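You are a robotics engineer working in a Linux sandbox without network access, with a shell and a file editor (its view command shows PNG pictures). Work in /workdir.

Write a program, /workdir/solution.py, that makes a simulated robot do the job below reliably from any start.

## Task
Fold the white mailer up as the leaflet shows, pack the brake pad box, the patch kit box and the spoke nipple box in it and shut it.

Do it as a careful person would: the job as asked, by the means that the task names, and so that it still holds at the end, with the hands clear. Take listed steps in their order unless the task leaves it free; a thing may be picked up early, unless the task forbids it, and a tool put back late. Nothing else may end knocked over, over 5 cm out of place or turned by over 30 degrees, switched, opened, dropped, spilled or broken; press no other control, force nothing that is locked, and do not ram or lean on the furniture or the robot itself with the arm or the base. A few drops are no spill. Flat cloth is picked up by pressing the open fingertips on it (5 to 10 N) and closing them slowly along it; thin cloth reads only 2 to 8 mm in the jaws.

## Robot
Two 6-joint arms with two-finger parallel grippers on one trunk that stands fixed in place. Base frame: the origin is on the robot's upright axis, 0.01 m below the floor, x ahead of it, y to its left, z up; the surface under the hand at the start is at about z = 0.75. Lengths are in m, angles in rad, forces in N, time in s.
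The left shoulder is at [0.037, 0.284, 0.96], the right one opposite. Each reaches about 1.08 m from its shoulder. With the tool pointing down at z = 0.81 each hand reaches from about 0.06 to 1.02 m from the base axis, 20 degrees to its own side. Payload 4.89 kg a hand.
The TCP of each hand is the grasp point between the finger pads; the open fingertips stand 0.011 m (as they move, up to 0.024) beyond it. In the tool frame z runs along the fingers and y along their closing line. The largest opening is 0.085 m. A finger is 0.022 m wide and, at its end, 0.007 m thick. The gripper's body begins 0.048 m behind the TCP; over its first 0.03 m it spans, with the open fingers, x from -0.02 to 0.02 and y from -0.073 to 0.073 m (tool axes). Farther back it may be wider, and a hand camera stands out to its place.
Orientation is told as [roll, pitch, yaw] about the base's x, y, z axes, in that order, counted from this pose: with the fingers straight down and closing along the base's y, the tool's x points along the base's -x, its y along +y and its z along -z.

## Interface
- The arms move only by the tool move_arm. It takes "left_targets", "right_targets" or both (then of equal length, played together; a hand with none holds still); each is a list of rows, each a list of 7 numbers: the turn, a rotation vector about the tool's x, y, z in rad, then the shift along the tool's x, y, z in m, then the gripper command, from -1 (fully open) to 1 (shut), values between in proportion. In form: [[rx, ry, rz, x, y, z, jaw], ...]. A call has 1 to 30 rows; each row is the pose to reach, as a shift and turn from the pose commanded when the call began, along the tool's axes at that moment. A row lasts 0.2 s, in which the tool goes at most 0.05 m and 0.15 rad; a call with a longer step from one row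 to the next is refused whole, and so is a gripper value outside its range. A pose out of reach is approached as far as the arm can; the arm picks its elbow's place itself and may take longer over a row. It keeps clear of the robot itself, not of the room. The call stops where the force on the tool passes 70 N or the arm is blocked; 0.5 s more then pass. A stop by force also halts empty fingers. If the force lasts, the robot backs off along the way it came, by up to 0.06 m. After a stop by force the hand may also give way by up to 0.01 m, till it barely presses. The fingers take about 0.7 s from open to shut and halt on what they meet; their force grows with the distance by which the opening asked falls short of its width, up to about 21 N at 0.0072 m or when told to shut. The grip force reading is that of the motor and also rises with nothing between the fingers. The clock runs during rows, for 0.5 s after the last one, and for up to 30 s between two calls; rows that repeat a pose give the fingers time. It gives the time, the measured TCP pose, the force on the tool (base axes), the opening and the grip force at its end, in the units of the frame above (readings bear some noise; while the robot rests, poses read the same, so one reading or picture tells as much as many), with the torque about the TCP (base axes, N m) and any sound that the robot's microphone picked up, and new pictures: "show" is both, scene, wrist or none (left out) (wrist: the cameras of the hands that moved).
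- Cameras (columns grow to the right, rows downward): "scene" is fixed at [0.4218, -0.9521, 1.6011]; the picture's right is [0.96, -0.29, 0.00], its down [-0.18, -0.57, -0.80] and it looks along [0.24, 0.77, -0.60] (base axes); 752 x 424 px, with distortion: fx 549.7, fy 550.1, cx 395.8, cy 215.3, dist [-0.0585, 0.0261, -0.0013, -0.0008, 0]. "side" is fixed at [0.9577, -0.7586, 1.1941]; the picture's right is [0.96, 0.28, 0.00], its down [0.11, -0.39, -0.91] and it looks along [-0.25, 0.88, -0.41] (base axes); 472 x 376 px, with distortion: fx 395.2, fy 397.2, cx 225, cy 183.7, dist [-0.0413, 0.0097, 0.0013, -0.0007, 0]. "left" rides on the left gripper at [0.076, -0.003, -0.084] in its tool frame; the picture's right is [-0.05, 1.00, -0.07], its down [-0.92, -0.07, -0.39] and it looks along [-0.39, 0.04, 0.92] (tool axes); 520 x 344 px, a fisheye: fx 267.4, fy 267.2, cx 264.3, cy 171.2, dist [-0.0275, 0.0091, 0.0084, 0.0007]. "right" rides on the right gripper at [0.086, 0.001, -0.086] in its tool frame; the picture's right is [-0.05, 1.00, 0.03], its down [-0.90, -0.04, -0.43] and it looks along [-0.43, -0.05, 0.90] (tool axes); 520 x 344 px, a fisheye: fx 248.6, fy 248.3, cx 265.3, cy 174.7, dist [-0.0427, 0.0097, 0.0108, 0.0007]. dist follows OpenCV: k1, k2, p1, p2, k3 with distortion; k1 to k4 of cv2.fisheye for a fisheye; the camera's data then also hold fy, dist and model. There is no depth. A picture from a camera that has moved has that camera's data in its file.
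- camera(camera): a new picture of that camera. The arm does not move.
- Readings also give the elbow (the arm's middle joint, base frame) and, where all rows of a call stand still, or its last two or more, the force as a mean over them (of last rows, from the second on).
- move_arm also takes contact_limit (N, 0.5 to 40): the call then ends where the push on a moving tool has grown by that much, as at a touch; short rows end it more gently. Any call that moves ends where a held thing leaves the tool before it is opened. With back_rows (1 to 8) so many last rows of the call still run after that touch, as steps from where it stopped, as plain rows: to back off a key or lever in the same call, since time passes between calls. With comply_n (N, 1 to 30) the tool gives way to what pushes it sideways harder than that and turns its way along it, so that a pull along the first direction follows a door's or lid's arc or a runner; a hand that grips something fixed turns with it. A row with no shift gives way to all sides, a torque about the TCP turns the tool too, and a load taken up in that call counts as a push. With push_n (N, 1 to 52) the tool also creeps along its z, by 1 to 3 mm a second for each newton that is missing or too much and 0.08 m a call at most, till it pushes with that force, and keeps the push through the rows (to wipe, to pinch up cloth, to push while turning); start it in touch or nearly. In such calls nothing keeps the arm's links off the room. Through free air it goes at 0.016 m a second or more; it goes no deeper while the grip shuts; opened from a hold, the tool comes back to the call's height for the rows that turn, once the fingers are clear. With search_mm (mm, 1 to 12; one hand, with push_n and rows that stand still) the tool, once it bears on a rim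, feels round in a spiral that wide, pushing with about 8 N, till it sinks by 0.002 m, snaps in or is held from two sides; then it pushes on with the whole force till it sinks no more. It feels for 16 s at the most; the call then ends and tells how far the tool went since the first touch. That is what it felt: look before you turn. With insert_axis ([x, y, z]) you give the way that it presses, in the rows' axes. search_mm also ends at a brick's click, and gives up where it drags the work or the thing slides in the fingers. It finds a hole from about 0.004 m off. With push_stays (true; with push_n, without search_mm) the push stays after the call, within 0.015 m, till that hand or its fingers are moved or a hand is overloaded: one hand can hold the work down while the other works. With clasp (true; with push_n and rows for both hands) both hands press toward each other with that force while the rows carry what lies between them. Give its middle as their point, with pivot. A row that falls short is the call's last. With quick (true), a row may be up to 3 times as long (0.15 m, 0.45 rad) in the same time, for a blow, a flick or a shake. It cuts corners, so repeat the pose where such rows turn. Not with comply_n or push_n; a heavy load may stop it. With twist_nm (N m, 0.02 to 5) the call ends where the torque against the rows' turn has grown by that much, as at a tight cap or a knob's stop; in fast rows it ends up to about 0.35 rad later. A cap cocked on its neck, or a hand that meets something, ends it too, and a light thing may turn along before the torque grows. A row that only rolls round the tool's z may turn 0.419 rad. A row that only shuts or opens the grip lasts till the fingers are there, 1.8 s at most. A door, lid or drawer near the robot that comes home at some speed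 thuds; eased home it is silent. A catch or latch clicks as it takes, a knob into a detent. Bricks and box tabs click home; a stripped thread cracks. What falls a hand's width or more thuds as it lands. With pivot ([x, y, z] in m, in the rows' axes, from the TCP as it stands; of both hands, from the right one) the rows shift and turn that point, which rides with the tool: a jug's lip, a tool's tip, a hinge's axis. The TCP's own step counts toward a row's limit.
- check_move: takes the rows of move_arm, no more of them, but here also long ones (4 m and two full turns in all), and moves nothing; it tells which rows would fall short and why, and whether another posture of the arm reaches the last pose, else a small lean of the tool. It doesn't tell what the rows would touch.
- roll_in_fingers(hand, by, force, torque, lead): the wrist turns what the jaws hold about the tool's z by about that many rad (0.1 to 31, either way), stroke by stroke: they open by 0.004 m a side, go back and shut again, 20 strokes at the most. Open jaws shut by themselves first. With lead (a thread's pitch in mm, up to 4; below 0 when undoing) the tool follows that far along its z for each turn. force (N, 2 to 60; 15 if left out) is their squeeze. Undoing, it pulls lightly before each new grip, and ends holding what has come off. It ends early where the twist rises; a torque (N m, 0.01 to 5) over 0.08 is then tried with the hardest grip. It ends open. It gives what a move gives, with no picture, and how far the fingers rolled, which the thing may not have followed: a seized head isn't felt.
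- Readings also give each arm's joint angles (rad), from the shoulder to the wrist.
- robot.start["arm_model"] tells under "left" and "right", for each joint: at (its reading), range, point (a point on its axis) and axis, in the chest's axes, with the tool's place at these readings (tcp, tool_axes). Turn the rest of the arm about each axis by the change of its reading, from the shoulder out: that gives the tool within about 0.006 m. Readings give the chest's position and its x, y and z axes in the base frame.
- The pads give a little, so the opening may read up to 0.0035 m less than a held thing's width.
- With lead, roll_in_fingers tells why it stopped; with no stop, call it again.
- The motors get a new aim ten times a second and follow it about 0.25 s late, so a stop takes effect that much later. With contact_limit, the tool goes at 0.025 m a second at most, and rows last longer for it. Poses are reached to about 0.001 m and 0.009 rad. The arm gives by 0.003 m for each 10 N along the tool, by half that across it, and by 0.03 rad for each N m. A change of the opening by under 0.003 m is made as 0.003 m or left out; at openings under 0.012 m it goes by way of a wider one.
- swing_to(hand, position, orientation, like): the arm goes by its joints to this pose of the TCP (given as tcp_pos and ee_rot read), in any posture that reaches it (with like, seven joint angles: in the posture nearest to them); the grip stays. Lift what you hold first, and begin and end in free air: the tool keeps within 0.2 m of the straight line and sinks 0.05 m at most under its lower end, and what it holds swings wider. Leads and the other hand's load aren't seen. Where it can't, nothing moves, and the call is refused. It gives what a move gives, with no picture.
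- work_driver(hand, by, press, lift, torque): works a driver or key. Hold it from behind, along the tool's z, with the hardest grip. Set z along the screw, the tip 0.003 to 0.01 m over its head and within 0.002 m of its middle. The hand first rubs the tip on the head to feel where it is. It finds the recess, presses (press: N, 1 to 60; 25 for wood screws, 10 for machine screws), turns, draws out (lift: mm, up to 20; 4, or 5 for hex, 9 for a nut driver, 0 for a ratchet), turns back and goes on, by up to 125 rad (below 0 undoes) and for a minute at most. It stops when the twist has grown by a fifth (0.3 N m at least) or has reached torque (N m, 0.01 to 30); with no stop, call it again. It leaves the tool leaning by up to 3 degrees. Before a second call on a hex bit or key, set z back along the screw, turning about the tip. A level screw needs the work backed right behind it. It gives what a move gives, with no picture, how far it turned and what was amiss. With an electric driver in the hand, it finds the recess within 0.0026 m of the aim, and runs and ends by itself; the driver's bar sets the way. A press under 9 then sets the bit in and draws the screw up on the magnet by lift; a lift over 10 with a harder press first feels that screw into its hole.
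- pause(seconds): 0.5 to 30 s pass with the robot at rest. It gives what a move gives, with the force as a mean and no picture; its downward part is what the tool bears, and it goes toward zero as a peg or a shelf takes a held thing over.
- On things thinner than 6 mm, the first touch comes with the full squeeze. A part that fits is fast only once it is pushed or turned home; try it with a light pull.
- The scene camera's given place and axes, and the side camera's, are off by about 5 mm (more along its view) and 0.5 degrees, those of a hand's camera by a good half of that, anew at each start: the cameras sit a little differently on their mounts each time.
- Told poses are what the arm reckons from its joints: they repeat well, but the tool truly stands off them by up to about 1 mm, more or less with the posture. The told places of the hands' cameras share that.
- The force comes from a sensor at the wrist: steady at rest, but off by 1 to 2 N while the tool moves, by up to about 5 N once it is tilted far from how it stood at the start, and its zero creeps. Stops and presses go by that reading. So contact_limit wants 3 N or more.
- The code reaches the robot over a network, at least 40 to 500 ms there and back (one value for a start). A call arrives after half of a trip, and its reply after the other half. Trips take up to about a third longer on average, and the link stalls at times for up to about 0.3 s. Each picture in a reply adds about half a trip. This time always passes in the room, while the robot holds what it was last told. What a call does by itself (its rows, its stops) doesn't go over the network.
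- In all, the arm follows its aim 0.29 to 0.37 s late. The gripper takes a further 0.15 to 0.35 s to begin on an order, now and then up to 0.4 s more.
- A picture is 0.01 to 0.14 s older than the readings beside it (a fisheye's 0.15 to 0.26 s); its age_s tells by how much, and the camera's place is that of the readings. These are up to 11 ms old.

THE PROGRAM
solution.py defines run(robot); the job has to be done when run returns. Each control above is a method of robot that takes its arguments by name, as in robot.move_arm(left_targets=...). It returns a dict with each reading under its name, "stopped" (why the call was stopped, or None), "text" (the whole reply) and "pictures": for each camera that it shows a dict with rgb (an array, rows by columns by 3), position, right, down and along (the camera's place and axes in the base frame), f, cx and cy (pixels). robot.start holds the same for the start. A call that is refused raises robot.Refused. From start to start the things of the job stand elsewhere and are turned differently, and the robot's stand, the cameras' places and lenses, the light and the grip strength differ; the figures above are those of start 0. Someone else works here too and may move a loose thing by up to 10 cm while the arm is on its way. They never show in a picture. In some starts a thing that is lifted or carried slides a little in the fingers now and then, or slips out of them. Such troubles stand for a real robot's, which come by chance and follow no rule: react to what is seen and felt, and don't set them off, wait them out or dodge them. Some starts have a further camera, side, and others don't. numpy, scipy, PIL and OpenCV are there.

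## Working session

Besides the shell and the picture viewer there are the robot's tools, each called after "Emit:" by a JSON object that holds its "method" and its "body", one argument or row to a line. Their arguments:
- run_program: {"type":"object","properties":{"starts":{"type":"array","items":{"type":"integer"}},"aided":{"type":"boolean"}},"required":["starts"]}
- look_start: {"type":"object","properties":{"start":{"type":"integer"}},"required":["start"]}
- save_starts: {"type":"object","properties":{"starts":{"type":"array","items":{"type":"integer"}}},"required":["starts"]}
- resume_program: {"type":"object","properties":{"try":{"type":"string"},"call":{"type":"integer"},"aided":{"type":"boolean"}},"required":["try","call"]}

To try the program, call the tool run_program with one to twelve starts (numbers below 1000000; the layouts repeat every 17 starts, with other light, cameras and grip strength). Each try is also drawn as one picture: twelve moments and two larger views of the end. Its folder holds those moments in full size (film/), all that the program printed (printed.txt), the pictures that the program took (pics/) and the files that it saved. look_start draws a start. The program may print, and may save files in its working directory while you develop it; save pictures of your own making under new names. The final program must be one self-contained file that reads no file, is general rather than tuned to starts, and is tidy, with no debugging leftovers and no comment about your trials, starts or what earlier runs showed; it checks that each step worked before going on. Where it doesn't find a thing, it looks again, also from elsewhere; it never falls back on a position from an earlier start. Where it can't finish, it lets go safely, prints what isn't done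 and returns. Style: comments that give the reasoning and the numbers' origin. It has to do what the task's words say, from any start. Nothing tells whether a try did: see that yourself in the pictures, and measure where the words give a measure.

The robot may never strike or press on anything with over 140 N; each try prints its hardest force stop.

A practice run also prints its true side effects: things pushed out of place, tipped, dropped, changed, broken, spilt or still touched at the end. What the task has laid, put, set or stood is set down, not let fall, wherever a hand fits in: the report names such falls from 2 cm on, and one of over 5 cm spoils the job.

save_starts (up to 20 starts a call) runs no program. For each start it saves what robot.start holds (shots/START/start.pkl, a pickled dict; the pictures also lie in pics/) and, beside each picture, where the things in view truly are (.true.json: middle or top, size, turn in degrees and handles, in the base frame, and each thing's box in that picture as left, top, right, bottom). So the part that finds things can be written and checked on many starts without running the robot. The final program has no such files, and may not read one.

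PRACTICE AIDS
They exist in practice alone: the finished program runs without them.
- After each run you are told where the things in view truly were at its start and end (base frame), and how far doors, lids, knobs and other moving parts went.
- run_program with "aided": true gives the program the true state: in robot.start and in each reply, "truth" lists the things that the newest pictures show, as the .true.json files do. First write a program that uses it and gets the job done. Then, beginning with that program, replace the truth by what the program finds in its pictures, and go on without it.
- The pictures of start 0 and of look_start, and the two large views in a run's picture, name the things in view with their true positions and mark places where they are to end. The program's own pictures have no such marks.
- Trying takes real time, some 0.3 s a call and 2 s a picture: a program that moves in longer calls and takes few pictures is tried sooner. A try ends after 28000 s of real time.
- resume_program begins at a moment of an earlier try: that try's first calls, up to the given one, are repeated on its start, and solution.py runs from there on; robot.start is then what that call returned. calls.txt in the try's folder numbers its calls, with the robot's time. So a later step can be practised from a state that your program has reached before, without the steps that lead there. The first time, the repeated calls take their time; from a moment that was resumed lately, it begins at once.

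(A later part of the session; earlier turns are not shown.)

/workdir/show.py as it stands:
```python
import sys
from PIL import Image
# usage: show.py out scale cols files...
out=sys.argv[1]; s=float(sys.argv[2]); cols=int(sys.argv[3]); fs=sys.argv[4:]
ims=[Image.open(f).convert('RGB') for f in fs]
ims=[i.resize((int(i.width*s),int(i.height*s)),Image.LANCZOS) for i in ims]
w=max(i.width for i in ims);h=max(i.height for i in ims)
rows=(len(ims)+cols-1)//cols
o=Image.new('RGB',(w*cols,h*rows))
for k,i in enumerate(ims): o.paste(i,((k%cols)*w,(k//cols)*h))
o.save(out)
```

View /workdir/v/a.png

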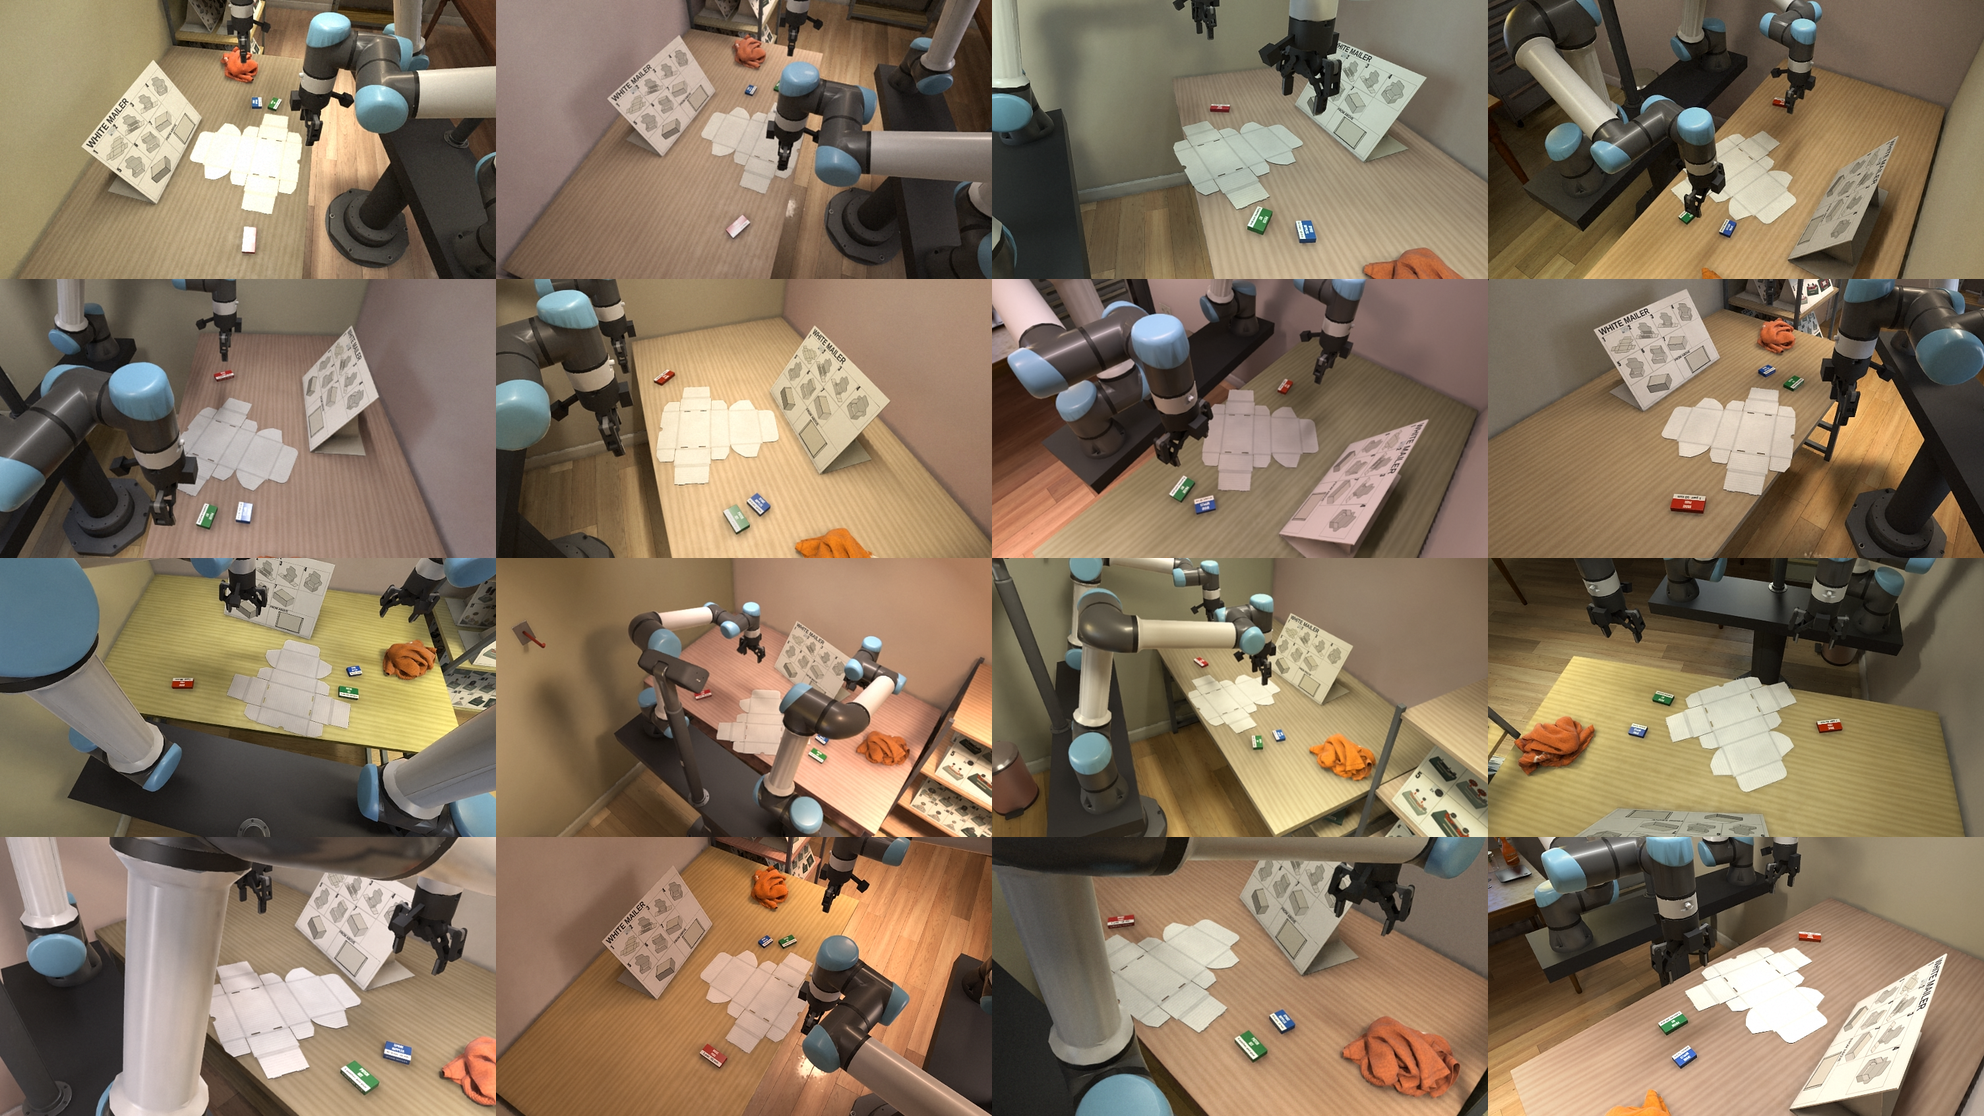

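```bash
cd /workdir && python3 - <<'E'
import pickle,json,glob
import numpy as np
from collections import defaultdict
np.set_printoptions(precision=1,suppress=True)
acc=defaultdict(list)
for s in range(17):
    seen={}
    for f in glob.glob(f'shots/{s}/pics/*.true.json'):
        for t in json.load(open(f))['things']:
            t.pop('box',None); seen[t['name']]=t
    m=seen['white mailer']; c=np.array(m['centre'])
    a=np.radians(m['yaw']+90)
    if 'white mailer left inner wall' in seen and 'white mailer right inner wall' in seen:
        d=np.array(seen['white mailer left inner wall']['centre'])-seen['white mailer right inner wall']['centre']
        a=np.arctan2(d[1],d[0])-np.pi/2
    R=np.array([[np.cos(a),-np.sin(a),0],[np.sin(a),np.cos(a),0],[0,0,1]])
    for n,t in seen.items():
        if 'pivot' in t:
            acc[n,'c'].append((np.array(t['centre'])-c)@R*1000)
            acc[n,'p'].append((np.array(t['pivot'])-c)@R*1000)
            acc[n,'ax'].append((np.array(t['axis']))@R)
            acc[n,'so'].append(t['shut_open']+[t['now']])
            if 'handles' in t: acc[n,'h'].append((np.array(t['handles'][0])-c)@R*1000)
    print(s,round(np.degrees(a),1),[ (n,seen[n]['centre'],seen[n]['size'],seen[n]['yaw'],seen[n]['tilt']) for n in ['mailer leaflet','orange t-shirt'] if n in seen])
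for n in sorted(set(k[0] for k in acc)):
    print(n,*[f"{k}={np.mean(acc[n,k],0)}" for k in ['c','p','h','ax','so'] if acc.get((n,k))])
E
cat > solution.py <<'E'
import numpy as np, pickle
from scipy.spatial.transform import Rotation as Rot
R0=np.diag([-1.,1,-1])
def run(robot):
    st=[robot.start]
    def pose(h):
        s=st[0]
        return np.array(s[h+'_tcp_pos']),Rot.from_euler('xyz',s[h+'_ee_rot']).as_matrix()@R0
    def go(h,p,R,jaw=-1):
        p0,Rc=pose(h)
        d=Rc.T@(np.array(p)-p0); rv=Rot.from_matrix(Rc.T@R).as_rotvec()
        n=int(max(np.linalg.norm(d)/.04,np.linalg.norm(rv)/.13))+1
        rows=[[*(rv*(i+1)/n),*(d*(i+1)/n),jaw] for i in range(n)]
        st[0]=robot.move_arm(**{h+'_targets':[[float(x) for x in r] for r in rows]})
        print(st[0]['stopped'],pose(h)[0])
    def E(r,p,y): return Rot.from_euler('xyz',[r,p,y],degrees=True).as_matrix()@R0
    pics=[]
    def cam(c):
        r=robot.camera(camera=c); pics.append(r['pictures'][c]); return r
    go('left',[.5,.45,1.05],E(0,0,0))
    for p in ([.6,0.0,1.0],[.53,0.0,.83],[.55,0.13,.83],[.62,-0.13,.83],[.73,0.13,.83],[.8,-.03,.83],[.82,.07,.83]):
        go('right',p,E(0,10,15)); r=cam('right')
    print(r.keys()); print(r['text']); print(r.get('truth'))
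    for p in ([.95,0.1,.98],[1.0,0.16,1.0],[1.0,0.02,1.0],[.97,0.1,.9]):
        go('right',p,E(0,-25,5)); cam('right')
    go('right',[.75,-.35,.9],E(0,0,0)); cam('side'); cam('scene')
    go('right',[.75,-.35,.9],E(0,0,90)); cam('side'); cam('scene')
    go('right',[.75,-.35,.9],E(0,0,90),1); cam('side'); cam('scene');cam('right')
    pickle.dump(pics,open('pics.pkl','wb'))
E
```

```text
0 14.7 []
1 -13.8 []
2 -10.2 []
3 -2.8 []Traceback (most recent call last):
  File "<stdin>", line 24, in <module>
KeyError: 'size'
```

```bash
cd /workdir && python3 - <<'E'
import pickle,json,glob
import numpy as np
from collections import defaultdict
np.set_printoptions(precision=1,suppress=True)
acc=defaultdict(list)
for s in range(17):
    seen={}
    for f in glob.glob(f'shots/{s}/pics/*.true.json'):
        for t in json.load(open(f))['things']:
            t.pop('box',None); seen[t['name']]=t
    m=seen['white mailer']; c=np.array(m['centre'])
    a=np.radians(m['yaw']+90)
    if 'white mailer left inner wall' in seen and 'white mailer right inner wall' in seen:
        d=np.array(seen['white mailer left inner wall']['centre'])-seen['white mailer right inner wall']['centre']
        a=np.arctan2(d[1],d[0])-np.pi/2
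    R=np.array([[np.cos(a),-np.sin(a),0],[np.sin(a),np.cos(a),0],[0,0,1]])
    for n,t in seen.items():
        if 'pivot' in t:
            acc[n,'c'].append((np.array(t['centre'])-c)@R*1000)
            acc[n,'p'].append((np.array(t['pivot'])-c)@R*1000)
            acc[n,'ax'].append((np.array(t['axis']))@R)
            acc[n,'so'].append(t['shut_open']+[t['now']])
            if 'handles' in t: acc[n,'h'].append((np.array(t['handles'][0])-c)@R*1000)
    print(s,round(np.degrees(a),1),[ (seen[n],(np.array(seen[n].get('centre',seen[n].get('top')))-c)@R*1000) for n in ['mailer leaflet'] if n in seen])
for n in sorted(set(k[0] for k in acc)):
    print(n,*[f"{k}={np.mean(acc[n,k],0)}" for k in ['c','p','h','ax','so'] if acc.get((n,k))])
E
```

```text
0 14.7 []
1 -13.8 []
2 -10.2 []
3 -2.8 []
4 -18.0 []
5 -19.5 []
6 -16.8 []
7 32.0 []
8 -8.5 []
9 -4.0 [({'name': 'mailer leaflet', 'centre': [0.816, 0.109, 0.874], 'size': [0.42, 0.193, 0.265], 'yaw': -100.0, 'tilt': 0, 'foot_top_z': [0.741, 1.006]}, array([433. , 172.6, 132. ]))]
10 36.0 [({'name': 'mailer leaflet', 'centre': [0.832, 0.045, 0.873], 'size': [0.42, 0.193, 0.265], 'yaw': -102.0, 'tilt': 0, 'foot_top_z': [0.741, 1.006]}, array([ 381.6, -248.8,  131. ]))]
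11 9.6 []
12 34.8 []
13 -15.0 []
14 -4.2 []
15 -3.0 []
16 -8.9 []
white mailer back wall c=[89.1  0.1  0. ] p=[56.3  0.1  0. ] ax=[-0. -1.  0.] so=[90.  0.  0.]
white mailer front wall c=[-88.5   0.1   0. ] p=[-56.3   0.1   0. ] ax=[-0.  1.  0.] so=[90.  0.  0.]
white mailer left back ear c=[ 87.8 115.2   0. ] p=[89.6 89.9  0. ] h=[ 83.9 134.4   0. ] ax=[ 1. -0.  0.] so=[90.  0.  0.]
white mailer left front ear c=[-87.8 115.1   0. ] p=[-89.7  90.    0. ] h=[-83.6 134.5   0. ] ax=[ 1. -0.  0.] so=[90.  0.  0.]
white mailer left inner wall c=[  0.1 197.3   0. ] p=[  0.2 165.2   0. ] h=[  0.2 221.7   0. ] ax=[ 1. -0.  0.] so=[90.  0.  0.]
white mailer left lid wing c=[176.5 105.9   0. ] p=[174.9  82.    0. ] h=[187.9 129.9   0. ] ax=[ 1. -0.  0.] so=[90.  0.  0.]
white mailer left outer wall c=[  0.3 126.2   0. ] p=[ 0.1 93.5  0. ] ax=[ 1. -0.  0.] so=[90.  0.  0.]
white mailer left wall top c=[  0.1 162.    0. ] p=[  0.1 158.4   0. ] ax=[ 1. -0.  0.] so=[90.  0.  0.]
white mailer lid c=[176.3  -0.3   0. ] p=[121.4  -0.1   0. ] ax=[-0. -1.  0.] so=[90.  0.  0.]
white mailer right back ear c=[  87.5 -115.     0. ] p=[ 89.4 -89.9   0. ] h=[  83.6 -134.4    0. ] ax=[-1.  0.  0.] so=[90.  0.  0.]
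white mailer right front ear c=[ -88.  -114.7    0. ] p=[-89.9 -89.8   0. ] h=[ -84.1 -134.3    0. ] ax=[-1.  0.  0.] so=[90.  0.  0.]
white mailer right inner wall c=[  -0.1 -197.1    0. ] p=[  -0.1 -165.1    0. ] h=[  -0.2 -221.4    0. ] ax=[-1. -0.  0.] so=[90.  0.  0.]
white mailer right lid wing c=[ 176.5 -106.1    0. ] p=[174.8 -82.2   0. ] h=[ 187.6 -130.     0. ] ax=[-1.  0.  0.] so=[90.  0.  0.]
white mailer right outer wall c=[  -0.2 -126.     0. ] p=[ -0.1 -93.3   0. ] ax=[-1. -0.  0.] so=[90.  0.  0.]
white mailer right wall top c=[  -0.1 -161.8    0. ] p=[  -0.2 -158.1    0. ] ax=[-1. -0.  0.] so=[90.  0.  0.]
white mailer tuck flap c=[260.   0.   0.] p=[230.9  -0.3   0. ] h=[281.2   0.1   0. ] ax=[ 0. -1.  0.] so=[90.  0.  0.]
```

Emit:
{"method": "run_program", "body": {
  "starts": [0],
  "aided": true
}}

```text
start 0: the program ran to its end; ended at 27 s after 33 calls; force stops 0; side effects: none; picture: runs/002_start0/film.png
truly, at the start (base frame, m): white mailer middle [0.609, 0.014, 0.751], turned -75.0 degrees; brake pad box middle [0.556, 0.347, 0.758], turned 41.0 degrees; white mailer inside top [0.613, 0.015, 0.753], turned -75.0 degrees; patch kit box middle [0.716, -0.285, 0.757], turned -100.0 degrees; spoke nipple box middle [0.855, -0.164, 0.758], turned -88.0 degrees; white mailer left wall top middle [0.568, 0.171, 0.751], turned to 0.0 degrees (shut 90.0, open 0.0); white mailer left inner wall middle [0.559, 0.205, 0.751], turned to 0.0 degrees (shut 90.0, open 0.0); white mailer left outer wall middle [0.577, 0.136, 0.751], turned to -0.0 degrees (shut 90.0, open 0.0); white mailer left back ear middle [0.665, 0.148, 0.751], turned to 0.0 degrees (shut 90.0, open 0.0); white mailer left front ear middle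 [0.495, 0.103, 0.751], turned to -0.0 degrees (shut 90.0, open 0.0); white mailer left lid wing middle [0.753, 0.162, 0.751], turned to 0.0 degrees (shut 90.0, open 0.0); white mailer back wall middle [0.695, 0.037, 0.751], turned to -0.0 degrees (shut 90.0, open 0.0); white mailer front wall middle [0.523, -0.008, 0.751], turned to -0.0 degrees (shut 90.0, open 0.0); white mailer right inner wall middle [0.659, -0.176, 0.751], turned to 0.0 degrees (shut 90.0, open 0.0); white mailer lid middle [0.78, 0.059, 0.751], turned to -0.0 degrees (shut 90.0, open 0.0); white mailer right wall top middle [0.65, -0.142, 0.751], turned to 0.0 degrees (shut 90.0, open 0.0)
truly, at the end (base frame, m): white mailer middle [0.609, 0.014, 0.751], turned -75.0 degrees; brake pad box middle [0.556, 0.347, 0.758], turned 41.0 degrees; white mailer inside top [0.613, 0.015, 0.753], turned -75.0 degrees; patch kit box middle [0.716, -0.285, 0.757], turned -100.0 degrees; spoke nipple box middle [0.855, -0.164, 0.758], turned -88.0 degrees; white mailer right inner wall middle [0.659, -0.176, 0.751], turned to 0.0 degrees (shut 90.0, open 0.0); white mailer right wall top middle [0.65, -0.142, 0.751], turned to 0.0 degrees (shut 90.0, open 0.0); white mailer right outer wall middle [0.641, -0.108, 0.751], turned to -0.0 degrees (shut 90.0, open 0.0); orange t-shirt middle [1.019, -0.436, 0.78], its own corners (two of the hem, then the upper outer ends) [[0.938, -0.432, 0.751], [1.014, -0.466, 0.754], [1.025, -0.522, 0.751], [0.946, -0.361, 0.751]], the middle of its top edge [1.12, -0.44, 0.759], 18% lying open; white mailer right back ear middle [0.723, -0.075, 0.751], turned to 0.0 degrees (shut 90.0, open 0.0); white mailer right front ear middle [0.553, -0.119, 0.751], turned to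 -0.0 degrees (shut 90.0, open 0.0); white mailer right lid wing middle [0.807, -0.044, 0.751], turned to 0.0 degrees (shut 90.0, open 0.0); white mailer left inner wall middle [0.559, 0.205, 0.751], turned to 0.0 degrees (shut 90.0, open 0.0); white mailer left wall top middle [0.568, 0.171, 0.751], turned to 0.0 degrees (shut 90.0, open 0.0); white mailer back wall middle [0.695, 0.037, 0.751], turned to -0.0 degrees (shut 90.0, open 0.0); white mailer lid middle [0.78, 0.059, 0.751], turned to -0.0 degrees (shut 90.0, open 0.0)
truly, parts that move: white mailer left wall top turns from 90 (shut) to 0 (open) degrees: 0 at the start, 0 to 0 on the way, 0 at the end; white mailer left inner wall turns from 90 (shut) to 0 (open) degrees: 0 at the start, 0 to 0 on the way, 0 at the end; white mailer left outer wall turns from 90 (shut) to 0 (open) degrees: -0 at the start, -0 to -0 on the way, -0 at the end; white mailer left back ear turns from 90 (shut) to 0 (open) degrees: 0 at the start, 0 to 0 on the way, 0 at the end; white mailer left front ear turns from 90 (shut) to 0 (open) degrees: -0 at the start, -0 to -0 on the way, -0 at the end; white mailer left lid wing turns from 90 (shut) to 0 (open) degrees: 0 at the start, 0 to 0 on the way, 0 at the end; white mailer back wall turns from 90 (shut) to 0 (open) degrees: -0 at the start, -0 to -0 on the way, -0 at the end; white mailer front wall turns from 90 (shut) to 0 (open) degrees: -0 at the start, -0 to -0 on the way, -0 at the end
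: 'white mailer lid', 'centre': [0.78, 0.059, 0.751], 'moves': 'turns', 'axis': [0.25, -0.97, 0.0], 'pivot': [0.727, 0.045, 0.751], 'now': -0.0, 'shut_open': [90.0, 0.0]}, {'name': 'white mailer tuck flap', 'centre': [0.861, 0.08, 0.751], 'handles': [[0.881, 0.085, 0.751]], 'moves': 'turns', 'axis': [0.25, -0.97, 0.0], 'pivot': [0.833, 0.073, 0.751], 'now': -0.0, 'shut_open': [90.0, 0.0]}, {'name': 'white mailer right lid wing', 'centre': [0.807, -0.044, 0.751], 'handles': [[0.824, -0.064, 0.751]], 'moves': 'turns', 'axis': [-0.97, -0.25, 0.0], 'pivot': [0.799, -0.021, 0.751], 'now': 0.0, 'shut_open': [90.0, 0.0]}, {'name': 'white mailer back wall', 'centre': [0.695, 0.037, 0.751], 'moves': 'turns', 'axis': [0.25, -0.97, 0.0], 'pivot': [0.664, 0.029, 0.751], 'now': -0.0, 'shut_open': [90.0, 0.0]}, {'name': 'white mailer right back ear', 'centre': [0.723, -0.075, 0.751], 'handles': [[0.724, -0.095, 0.751]], 'moves': 'turns', 'axis': [-0.97, -0.25, 0.0], 'pivot': [0.719, -0.05, 0.751], 'now': 0.0, 'shut_open': [90.0, 0.0]}, {'name': 'white mailer left lid wing', 'centre': [0.753, 0.162, 0.751], 'handles': [[0.758, 0.188, 0.751]], 'moves': 'turns', 'axis': [0.97, 0.25, 0.0], 'pivot': [0.758, 0.138, 0.751], 'now': 0.0, 'shut_open': [90.0, 0.0]}, {'name': 'white mailer left back ear', 'centre': [0.665, 0.148, 0.751], 'handles': [[0.656, 0.166, 0.751]], 'moves': 'turns', 'axis': [0.97, 0.25, 0.0], 'pivot': [0.673, 0.124, 0.751], 'now': 0.0, 'shut_open': [90.0, 0.0]}, {'name': 'white mailer right outer wall', 'centre': [0.641, -0.108, 0.751], 'moves': 'turns', 'axis': [-0.97, -0.25, 0.0], 'pivot': [0.633, -0.076, 0.751], 'now': -0.0, 'shut_open': [90.0, 0.0]}, {'name': 'white mailer right wall top', 'centre': [0.65, -0.142, 0.751], 'moves': 'turns', 'axis': [-0.97, -0.25, 0.0],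 'pivot': [0.649, -0.139, 0.751], 'now': 0.0, 'shut_open': [90.0, 0.0]}, {'name': 'white mailer right inner wall', 'centre': [0.659, -0.176, 0.751], 'handles': [[0.665, -0.2, 0.751]], 'moves': 'turns', 'axis': [-0.97, -0.25, 0.0], 'pivot': [0.651, -0.145, 0.751], 'now': 0.0, 'shut_open': [90.0, 0.0]}, {'name': 'white mailer left outer wall', 'centre': [0.577, 0.136, 0.751], 'moves': 'turns', 'axis': [0.97, 0.25, 0.0], 'pivot': [0.586, 0.105, 0.751], 'now': -0.0, 'shut_open': [90.0, 0.0]}]
None [0.8257 0.0376 0.8458]
None [0.8299 0.0407 0.8509]
None [0.8426 0.0382 0.8633]
None [0.8524 0.0417 0.8652]
None [ 0.7486 -0.3495  0.9009]
None [ 0.7502 -0.3495  0.9003]
None [ 0.7501 -0.35    0.8991]
```

```bash
cd /workdir; ls runs/002_start0 runs/002_start0/pics runs/002_start0/film; cat runs/002_start0/calls.txt | cut -c1-200; cut -c1-300 runs/002_start0/printed.txt
```

```text
runs/002_start0:
calls.txt
film
film.png
pics
pics.pkl
printed.txt
solution.py

runs/002_start0/film:
00_0s.png
01_6s.png
02_6s.png
03_12s.png
04_17s.png
05_17s.png
06_22s.png
07_22s.png
08_26s.png
09_27s.png
10_27s.png
11_27s.png

runs/002_start0/pics:
000_left.json
000_left.png
000_right.json
000_right.png
000_scene.json
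000_scene.png
000_side.json
000_side.png
003_right.json
003_right.png
006_right.json
006_right.png
008_right.json
008_right.png
010_right.json
010_right.png
013_right.json
013_right.png
015_right.json
015_right.png
017_right.json
017_right.png
019_right.json
019_right.png
022_right.json
022_right.png
024_right.json
024_right.png
026_right.json
026_right.png
028_side.json
028_side.png
029_scene.json
029_scene.png
031_side.json
031_side.png
032_scene.json
032_scene.png
034_side.json
034_side.png
035_scene.json
035_scene.png
036_right.json
036_right.png
1 2.2 s move_arm
2 4.4 s move_arm
3 4.5 s camera
4 6.2 s move_arm
5 6.2 s camera
6 7.7 s move_arm
7 7.7 s camera
8 9.8 s move_arm
9 9.8 s camera
10 12.1 s move_arm
11 12.2 s camera
12 13.8 s move_arm
13 13.9 s camera
14 15.2 s move_arm
15 15.2 s camera
16 16.1 s move_arm
17 16.2 s camera
18 17.1 s move_arm
19 17.2 s camera
20 18.1 s move_arm
21 18.1 s camera
22 19.0 s move_arm
23 19.0 s camera
24 22.0 s move_arm
25 22.0 s camera
26 22.2 s camera
27 25.5 s move_arm
28 25.5 s camera
29 25.6 s camera
30 27.1 s move_arm
31 27.1 s camera
32 27.2 s camera
33 27.2 s camera
None [0.4994 0.4505 1.0503]
None [ 5.9970e-01 -2.0000e-04  1.0002e+00]
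None [0.5294 0.     0.8296]
None [0.5511 0.1303 0.83  ]
None [ 0.6197 -0.1305  0.8298]
None [0.7296 0.1307 0.8298]
None [ 0.8006 -0.0295  0.8305]
None [0.8118 0.0304 0.8295]
dict_keys(['stopped', 'text', 'taken', 'truth', 'pictures'])
taken
[{'name': 'white mailer', 'centre': [0.609, 0.014, 0.751], 'size': [0.186, 0.113, 0.003], 'yaw': -75.0, 'tilt': 0, 'foot_top_z': [0.75, 0.753]}, {'name': 'brake pad box', 'centre': [0.556, 0.347, 0.758], 'size': [0.086, 0.043, 0.016], 'yaw': 41.0, 'tilt': 0, 'foot_top_z': [0.75, 0.766]}, {'name': 'w
None [0.8257 0.0376 0.8458]
None [0.8299 0.0407 0.8509]
None [0.8426 0.0382 0.8633]
None [0.8524 0.0417 0.8652]
None [ 0.7486 -0.3495  0.9009]
None [ 0.7502 -0.3495  0.9003]
None [ 0.7501 -0.35    0.8991]
```

View /workdir/runs/002_start0/film.png

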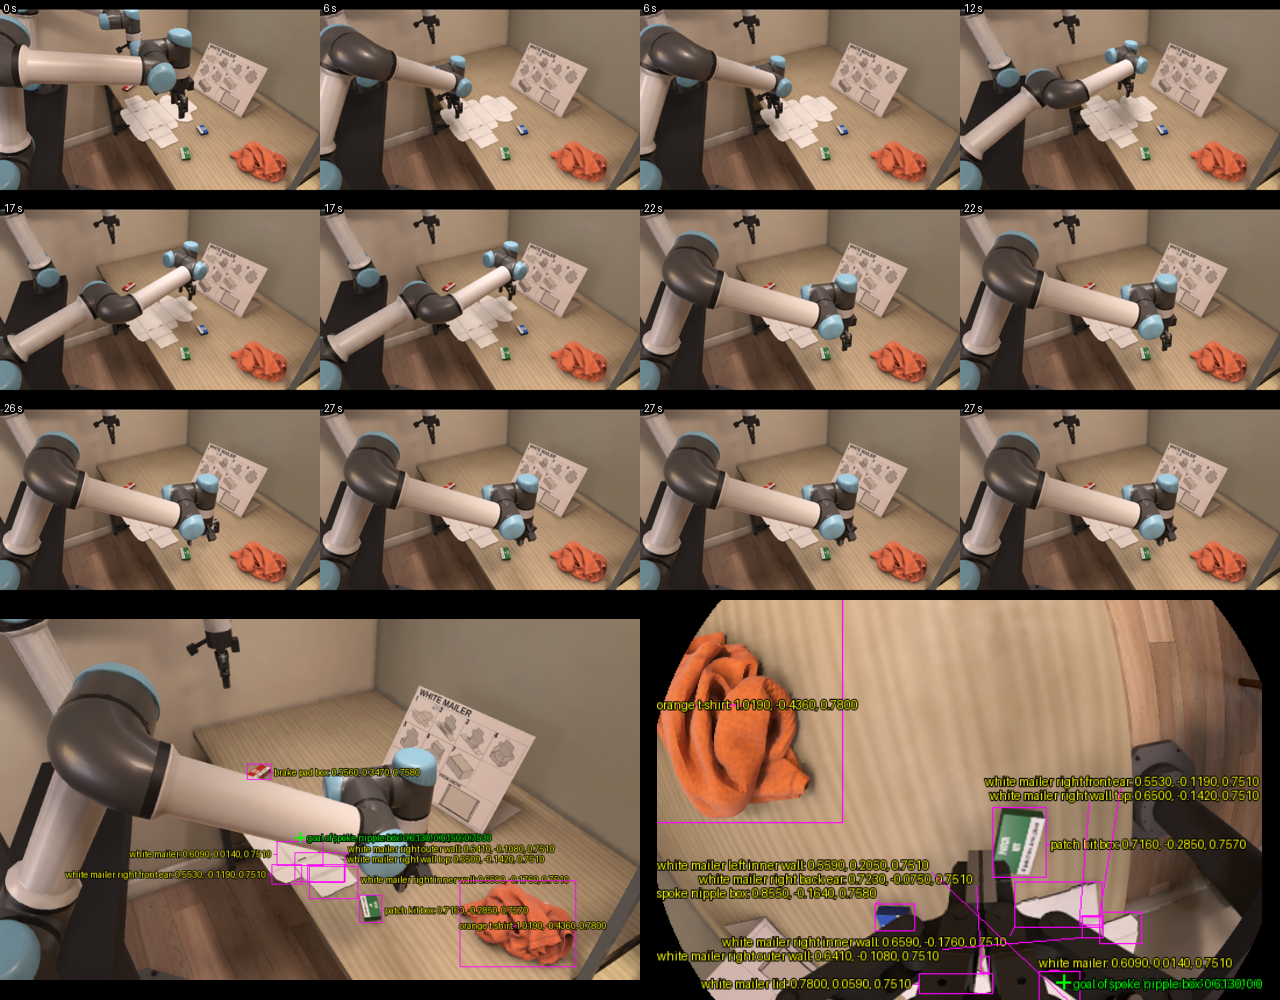

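```bash
cd /workdir && cat > camlib.py <<'E'
import numpy as np, cv2
def project(c,P):
    P=np.asarray(P,float); d=P-np.array(c['position'])
    x=d@np.array(c['right']); y=d@np.array(c['down']); z=d@np.array(c['along'])
    k=c.get('dist')
    if c.get('model')=='fisheye':
        r=np.hypot(x,y)+1e-12; t=np.arctan2(r,z); t2=t*t
        td=t*(1+t2*(k[0]+t2*(k[1]+t2*(k[2]+t2*k[3]))))
        u=x/r*td; v=y/r*td
    else:
        z=np.maximum(z,1e-3); a=x/z;b=y/z;r2=a*a+b*b
        if k is None: k=[0]*5
        g=1+r2*(k[0]+r2*(k[1]+r2*k[4]))
        u=a*g+2*k[2]*a*b+k[3]*(r2+2*a*a); v=b*g+k[2]*(r2+2*b*b)+2*k[3]*a*b
    return np.stack([c['f']*u+c['cx'],c.get('fy',c['f'])*v+c['cy']],-1)
def rectify(c,o,ex,ey,xs,ys):
    X,Y=np.meshgrid(xs,ys)
    P=np.array(o)+X[...,None]*np.array(ex)+Y[...,None]*np.array(ey)
    uv=project(c,P).astype(np.float32)
    return cv2.remap(np.ascontiguousarray(c['rgb']),uv[...,0],uv[...,1],cv2.INTER_CUBIC)
E
python3 - <<'E'
import pickle,numpy as np,cv2
from camlib import *
from PIL import Image
pics=pickle.load(open('runs/002_start0/pics.pkl','rb'))
a=np.radians(14.7); ex=np.array([np.cos(a),np.sin(a),0]); ey=np.array([-np.sin(a),np.cos(a),0])
s=0.0004
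xs=np.arange(-.14,.32,s); ys=np.arange(.25,-.25,-s)
im=rectify(pics[0],[.609,.0145,.7525],ex,ey,xs,ys)
for v in range(-140,320,20):
    u=int((v/1000+.14)/s); cv2.line(im,(u,0),(u,15),(0,0,255)); cv2.putText(im,str(v),(u,28),0,.4,(0,0,255))
for v in range(-240,260,20):
    u=int((.25-v/1000)/s); cv2.line(im,(0,u),(15,u),(0,0,255)); cv2.putText(im,str(v),(18,u+4),0,.4,(0,0,255))
    for w in range(-140,320,20): cv2.circle(im,(int((w/1000+.14)/s),u),1,(0,0,255),-1)
Image.fromarray(im).save('v/b.png')
E
python3 show.py v/a.png 1.25 3 runs/002_start0/pics/0{06,08,10,13,15,26}_right.png
```

```text
(no output)
```

View /workdir/v/a.png

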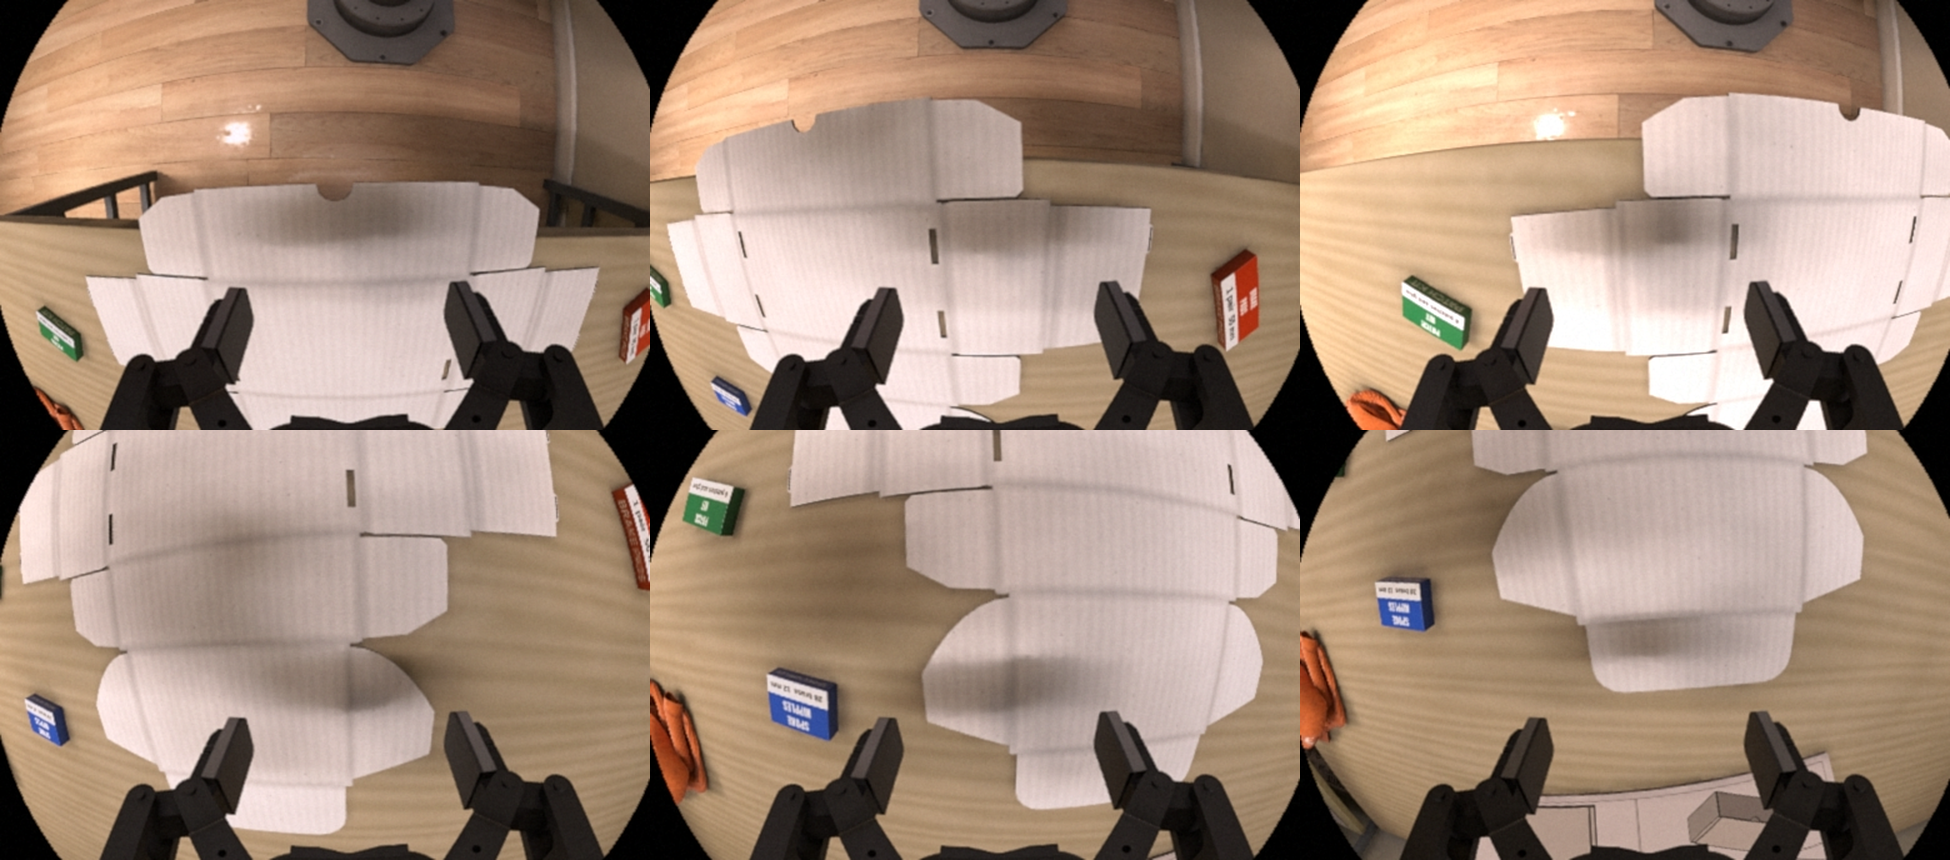

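View /workdir/v/b.png

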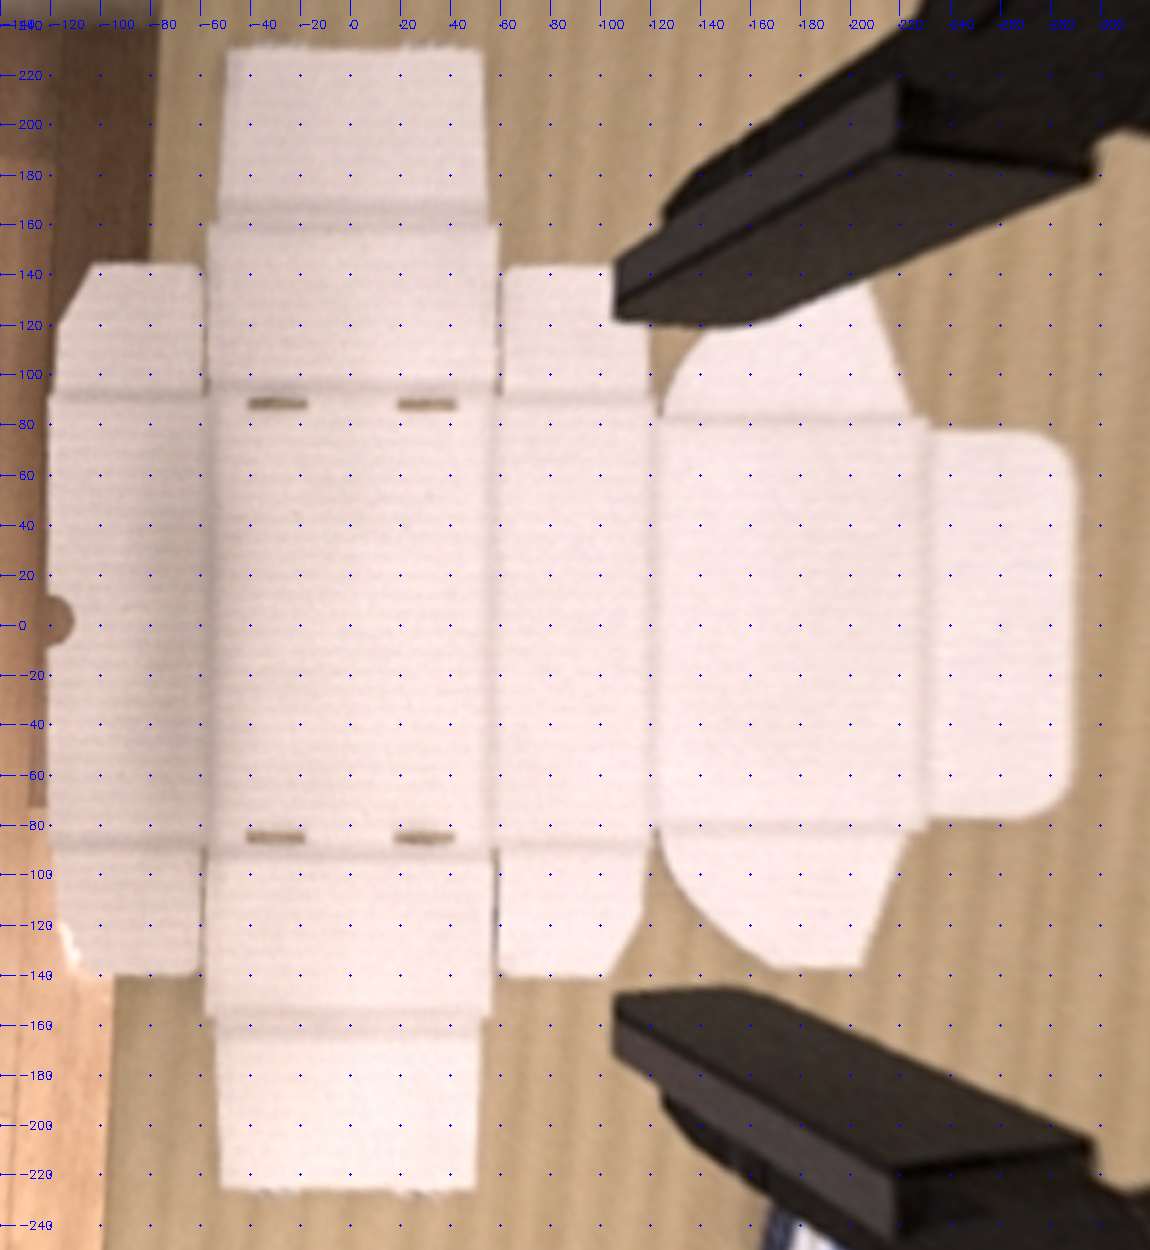

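```bash
cd /workdir && cat > solution.py <<'E'
import numpy as np, pickle
from scipy.spatial.transform import Rotation as Rot
R0=np.diag([-1.,1,-1])
def run(robot):
    st=[robot.start]
    def pose(h):
        s=st[0]
        return np.array(s[h+'_tcp_pos']),Rot.from_euler('xyz',s[h+'_ee_rot']).as_matrix()@R0
    def go(h,p,R,jaw=-1):
        p0,Rc=pose(h)
        d=Rc.T@(np.array(p)-p0); rv=Rot.from_matrix(Rc.T@R).as_rotvec()
        n=int(max(np.linalg.norm(d)/.04,np.linalg.norm(rv)/.13))+1
        rows=[[*(rv*(i+1)/n),*(d*(i+1)/n),jaw] for i in range(n)]
        st[0]=robot.move_arm(**{h+'_targets':[[float(x) for x in r] for r in rows]})
        print(st[0]['stopped'],pose(h)[0])
    def E(r,p,y): return Rot.from_euler('xyz',[r,p,y],degrees=True).as_matrix()@R0
    pics=[]
    def cam(c):
        r=robot.camera(camera=c); q=r['pictures'][c]; q['L']=pose('left'); q['R']=pose('right'); pics.append(q); return r
    for p in ([.62,0.14,.98],[.68,0.22,.97],[.66,0.03,.97],[.64,.2,.86],[.62,.04,.86]):
        go('left',p,E(0,-30,-10)); cam('left')
    # left camera looks at right gripper
    go('right',[.5,-.15,.95],E(0,0,90),-1)
    go('left',[.5,0.04,1.07],E(0,-67,-90))
    for yaw,jaw in ((90,-1),(90,0),(90,1),(0,1),(0,-1),(-90,-1),(-90,0),(-90,1)):
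        go('right',[.5,-.15,.95],E(0,0,yaw),jaw);go('right',[.5,-.15,.95],E(0,0,yaw),jaw); cam('left')
    print(st[0]['text'])
    pickle.dump(pics,open('pics.pkl','wb'))
E
```

```text
(no output)
```

Emit:
{"method": "run_program", "body": {
  "starts": [9]
}}

```text
start 9: the program ran to its end; ended at 41 s after 36 calls; force stops 0; side effects: none; picture: runs/003_start9/film.png
truly, at the start (base frame, m): white mailer middle [0.372, -0.033, 0.742], turned -94.0 degrees; brake pad box middle [0.349, 0.379, 0.749], turned 102.0 degrees; white mailer inside top [0.376, -0.033, 0.744], turned -94.0 degrees; patch kit box middle [0.448, -0.253, 0.749], turned -88.0 degrees; spoke nipple box middle [0.556, -0.275, 0.749], turned -67.0 degrees; white mailer left lid wing middle [0.556, 0.059, 0.742], turned to 0.0 degrees (shut 90.0, open 0.0); white mailer left back ear middle [0.468, 0.075, 0.742], turned to 0.0 degrees (shut 90.0, open 0.0); white mailer left inner wall middle [0.387, 0.164, 0.742], turned to 0.0 degrees (shut 90.0, open 0.0); white mailer left wall top middle [0.385, 0.129, 0.742], turned to 0.0 degrees (shut 90.0, open 0.0); orange t-shirt middle [0.665, -0.503, 0.771], its own corners (two of the hem, then the upper outer ends) [[0.586, -0.488, 0.743], [0.656, -0.532, 0.746], [0.659, -0.589, 0.742], [0.603, -0.418, 0.742]], the middle of its top edge [0.765, -0.52, 0.75], 18% lying open; white mailer left outer wall middle [0.382, 0.093, 0.742], turned to -0.0 degrees (shut 90.0, open 0.0); white mailer right lid wing middle [0.54, -0.152, 0.742], turned to 0.0 degrees (shut 90.0, open 0.0); mailer leaflet middle [0.816, 0.109, 0.874], turned -100.0 degrees; white mailer lid middle [0.548, -0.047, 0.742], turned to -0.0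 degrees (shut 90.0, open 0.0); white mailer back wall middle [0.461, -0.04, 0.742], turned to -0.0 degrees (shut 90.0, open 0.0); white mailer right back ear middle [0.45, -0.154, 0.742], turned to 0.0 degrees (shut 90.0, open 0.0)
truly, at the end (base frame, m): white mailer middle [0.372, -0.033, 0.742], turned -94.0 degrees; brake pad box middle [0.349, 0.379, 0.749], turned 102.0 degrees; white mailer inside top [0.376, -0.033, 0.744], turned -94.0 degrees; patch kit box middle [0.448, -0.253, 0.749], turned -88.0 degrees; spoke nipple box middle [0.556, -0.275, 0.749], turned -67.0 degrees; white mailer right lid wing middle [0.54, -0.152, 0.742], turned to 0.0 degrees (shut 90.0, open 0.0); white mailer right back ear middle [0.45, -0.154, 0.742], turned to 0.0 degrees (shut 90.0, open 0.0); white mailer lid middle [0.548, -0.047, 0.742], turned to -0.0 degrees (shut 90.0, open 0.0); white mailer back wall middle [0.461, -0.04, 0.742], turned to -0.0 degrees (shut 90.0, open 0.0); white mailer right outer wall middle [0.362, -0.158, 0.742], turned to -0.0 degrees (shut 90.0, open 0.0); white mailer right wall top middle [0.359, -0.194, 0.742], turned to 0.0 degrees (shut 90.0, open 0.0); white mailer tuck flap middle [0.631, -0.053, 0.742], turned to -0.0 degrees (shut 90.0, open 0.0); white mailer right inner wall middle [0.357, -0.229, 0.742], turned to 0.0 degrees (shut 90.0, open 0.0); white mailer left lid wing middle [0.556, 0.059, 0.742], turned to 0.0 degrees (shut 90.0, open 0.0); white mailer right front ear middle [0.276, -0.141, 0.742], turned to -0.0 degrees (shut 90.0, open 0.0); white mailer left back ear middle [0.468, 0.075, 0.742], turned to 0.0 degrees (shut 90.0, open 0.0)
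truly, parts that move: white mailer left lid wing turns from 90 (shut) to 0 (open) degrees: 0 at the start, 0 to 0 on the way, 0 at the end; white mailer left back ear turns from 90 (shut) to 0 (open) degrees: 0 at the start, 0 to 0 on the way, 0 at the end; white mailer left inner wall turns from 90 (shut) to 0 (open) degrees: 0 at the start, 0 to 0 on the way, 0 at the end; white mailer left wall top turns from 90 (shut) to 0 (open) degrees: 0 at the start, 0 to 0 on the way, 0 at the end; white mailer left outer wall turns from 90 (shut) to 0 (open) degrees: -0 at the start, -0 to -0 on the way, -0 at the end; white mailer right lid wing turns from 90 (shut) to 0 (open) degrees: 0 at the start, 0 to 0 on the way, 0 at the end; white mailer lid turns from 90 (shut) to 0 (open) degrees: -0 at the start, -0 to -0 on the way, -0 at the end; white mailer back wall turns from 90 (shut) to 0 (open) degrees: -0 at the start, -0 to -0 on the way, -0 at the end
None [0.6197 0.1404 0.9801]
None [0.6806 0.2205 0.9704]
None [0.6602 0.0286 0.9702]
None [0.6395 0.2005 0.8594]
None [0.6201 0.0386 0.8597]
None [ 0.5001 -0.1497  0.9498]
None [0.4998 0.0415 1.0704]
None [ 0.5002 -0.1499  0.9499]
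None [ 0.499  -0.1501  0.9497]
None [ 0.4999 -0.1498  0.9508]
None [ 0.5001 -0.1509  0.9497]
None [ 0.5005 -0.1497  0.9497]
None [ 0.5005 -0.1497  0.9497]
None [ 0.4996 -0.1497  0.9501]
None [ 0.4999 -0.1508  0.9501]
None [ 0.4997 -0.15    0.9501]
None [ 0.5006 -0.1496  0.9502]
None [ 0.4999 -0.1496  0.9499]
None [ 0.5    -0.1504  0.9497]
None [ 0.4998 -0.1498  0.95  ]
None [ 0.4998 -0.1498  0.95  ]
None [ 0.5001 -0.151   0.9499]
None [ 0.4997 -0.1497  0.9498]
time: 40.8
left_tcp_pos: [0.4997, 0.0412, 1.0702]
left_ee_rot: [0.009, -1.166, -1.583]
left_contact_force: [0.3, 0.8, 5.3]
left_torque: [0.66, 0.0, -0.1]
left_finger_gap: 0.0852
left_grip_force: 0.1
left_joint angles: [0.051, 0.072, 0.0, 2.126, 2.309, 0.408, -1.452]
left_elbow: [0.09, 0.4107, 1.384]
right_tcp_pos: [0.4997, -0.1497, 0.9498]
right_ee_rot: [0.0, -0.003, -1.566]
right_contact_force: [0.4, 0.0, 0.5]
right_torque: [0.0, 0.06, -0.03]
right_finger_gap: 0.0
right_grip_force: 49.5
right_joint angles: [0.29, 0.131, 0.0, 1.944, 2.075, 1.574, 1.855]
right_elbow: [0.1109, -0.3971, 1.3811]
right joints allow a turn about the tool's z of: [1.047, -4.887]
chest position: [-0.0, -0.0, 0.9602]
chest axes: [[1.0, 0.0, 0.0], [0.0, 1.0, 0.0], [0.0, 0.0, 1.0]]
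head pan, tilt: [0.215, 1.096]
```

```bash
cd /workdir && python3 - <<'E'
import pickle,numpy as np,cv2
from camlib import *
from PIL import Image
pics=pickle.load(open('runs/003_start9/pics.pkl','rb'))
a=np.radians(-10); ex=np.array([np.cos(a),np.sin(a),0]); ey=np.array([-np.sin(a),np.cos(a),0])
up=ex*.193+np.array([0,0,.265]); up/=np.linalg.norm(up)
o=np.array([.816,.109,.874])
s=.00025
A=rectify(pics[1],o,-ey,up,np.arange(-.22,0,s),np.arange(.17,-.07,-s))
B=rectify(pics[2],o,-ey,up,np.arange(0,.22,s),np.arange(.17,-.07,-s))
C=rectify(pics[3],o,-ey,up,np.arange(-.22,0,s),np.arange(-.07,-.17,-s))
D=rectify(pics[4],o,-ey,up,np.arange(0,.22,s),np.arange(-.07,-.17,-s))
Image.fromarray(np.vstack([np.hstack([A,B]),np.hstack([C,D])])).save('v/a.png')
ims=[]
s=.0005
for k in (5,6,7,8,10,12):
    xs=np.arange(-.14,.14,s); zs=np.arange(.22,-.04,-s)
    im=rectify(pics[k],pics[k]['R'][0],[1,0,0],[0,0,1],xs,zs)
    im=(255*(im/255.)**.55).astype(np.uint8)
    for v in range(-140,140,20):
        for w in range(-40,220,20):
            cv2.circle(im,(int((v/1000+.14)/s),int((.22-w/1000)/s)),2 if v==0 or w==0 else 1,(255,0,0),-1)
    ims.append(im)
Image.fromarray(np.vstack([np.hstack(ims[:3]),np.hstack(ims[3:])])).save('v/b.png')
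E
```

```text
(no output)
```

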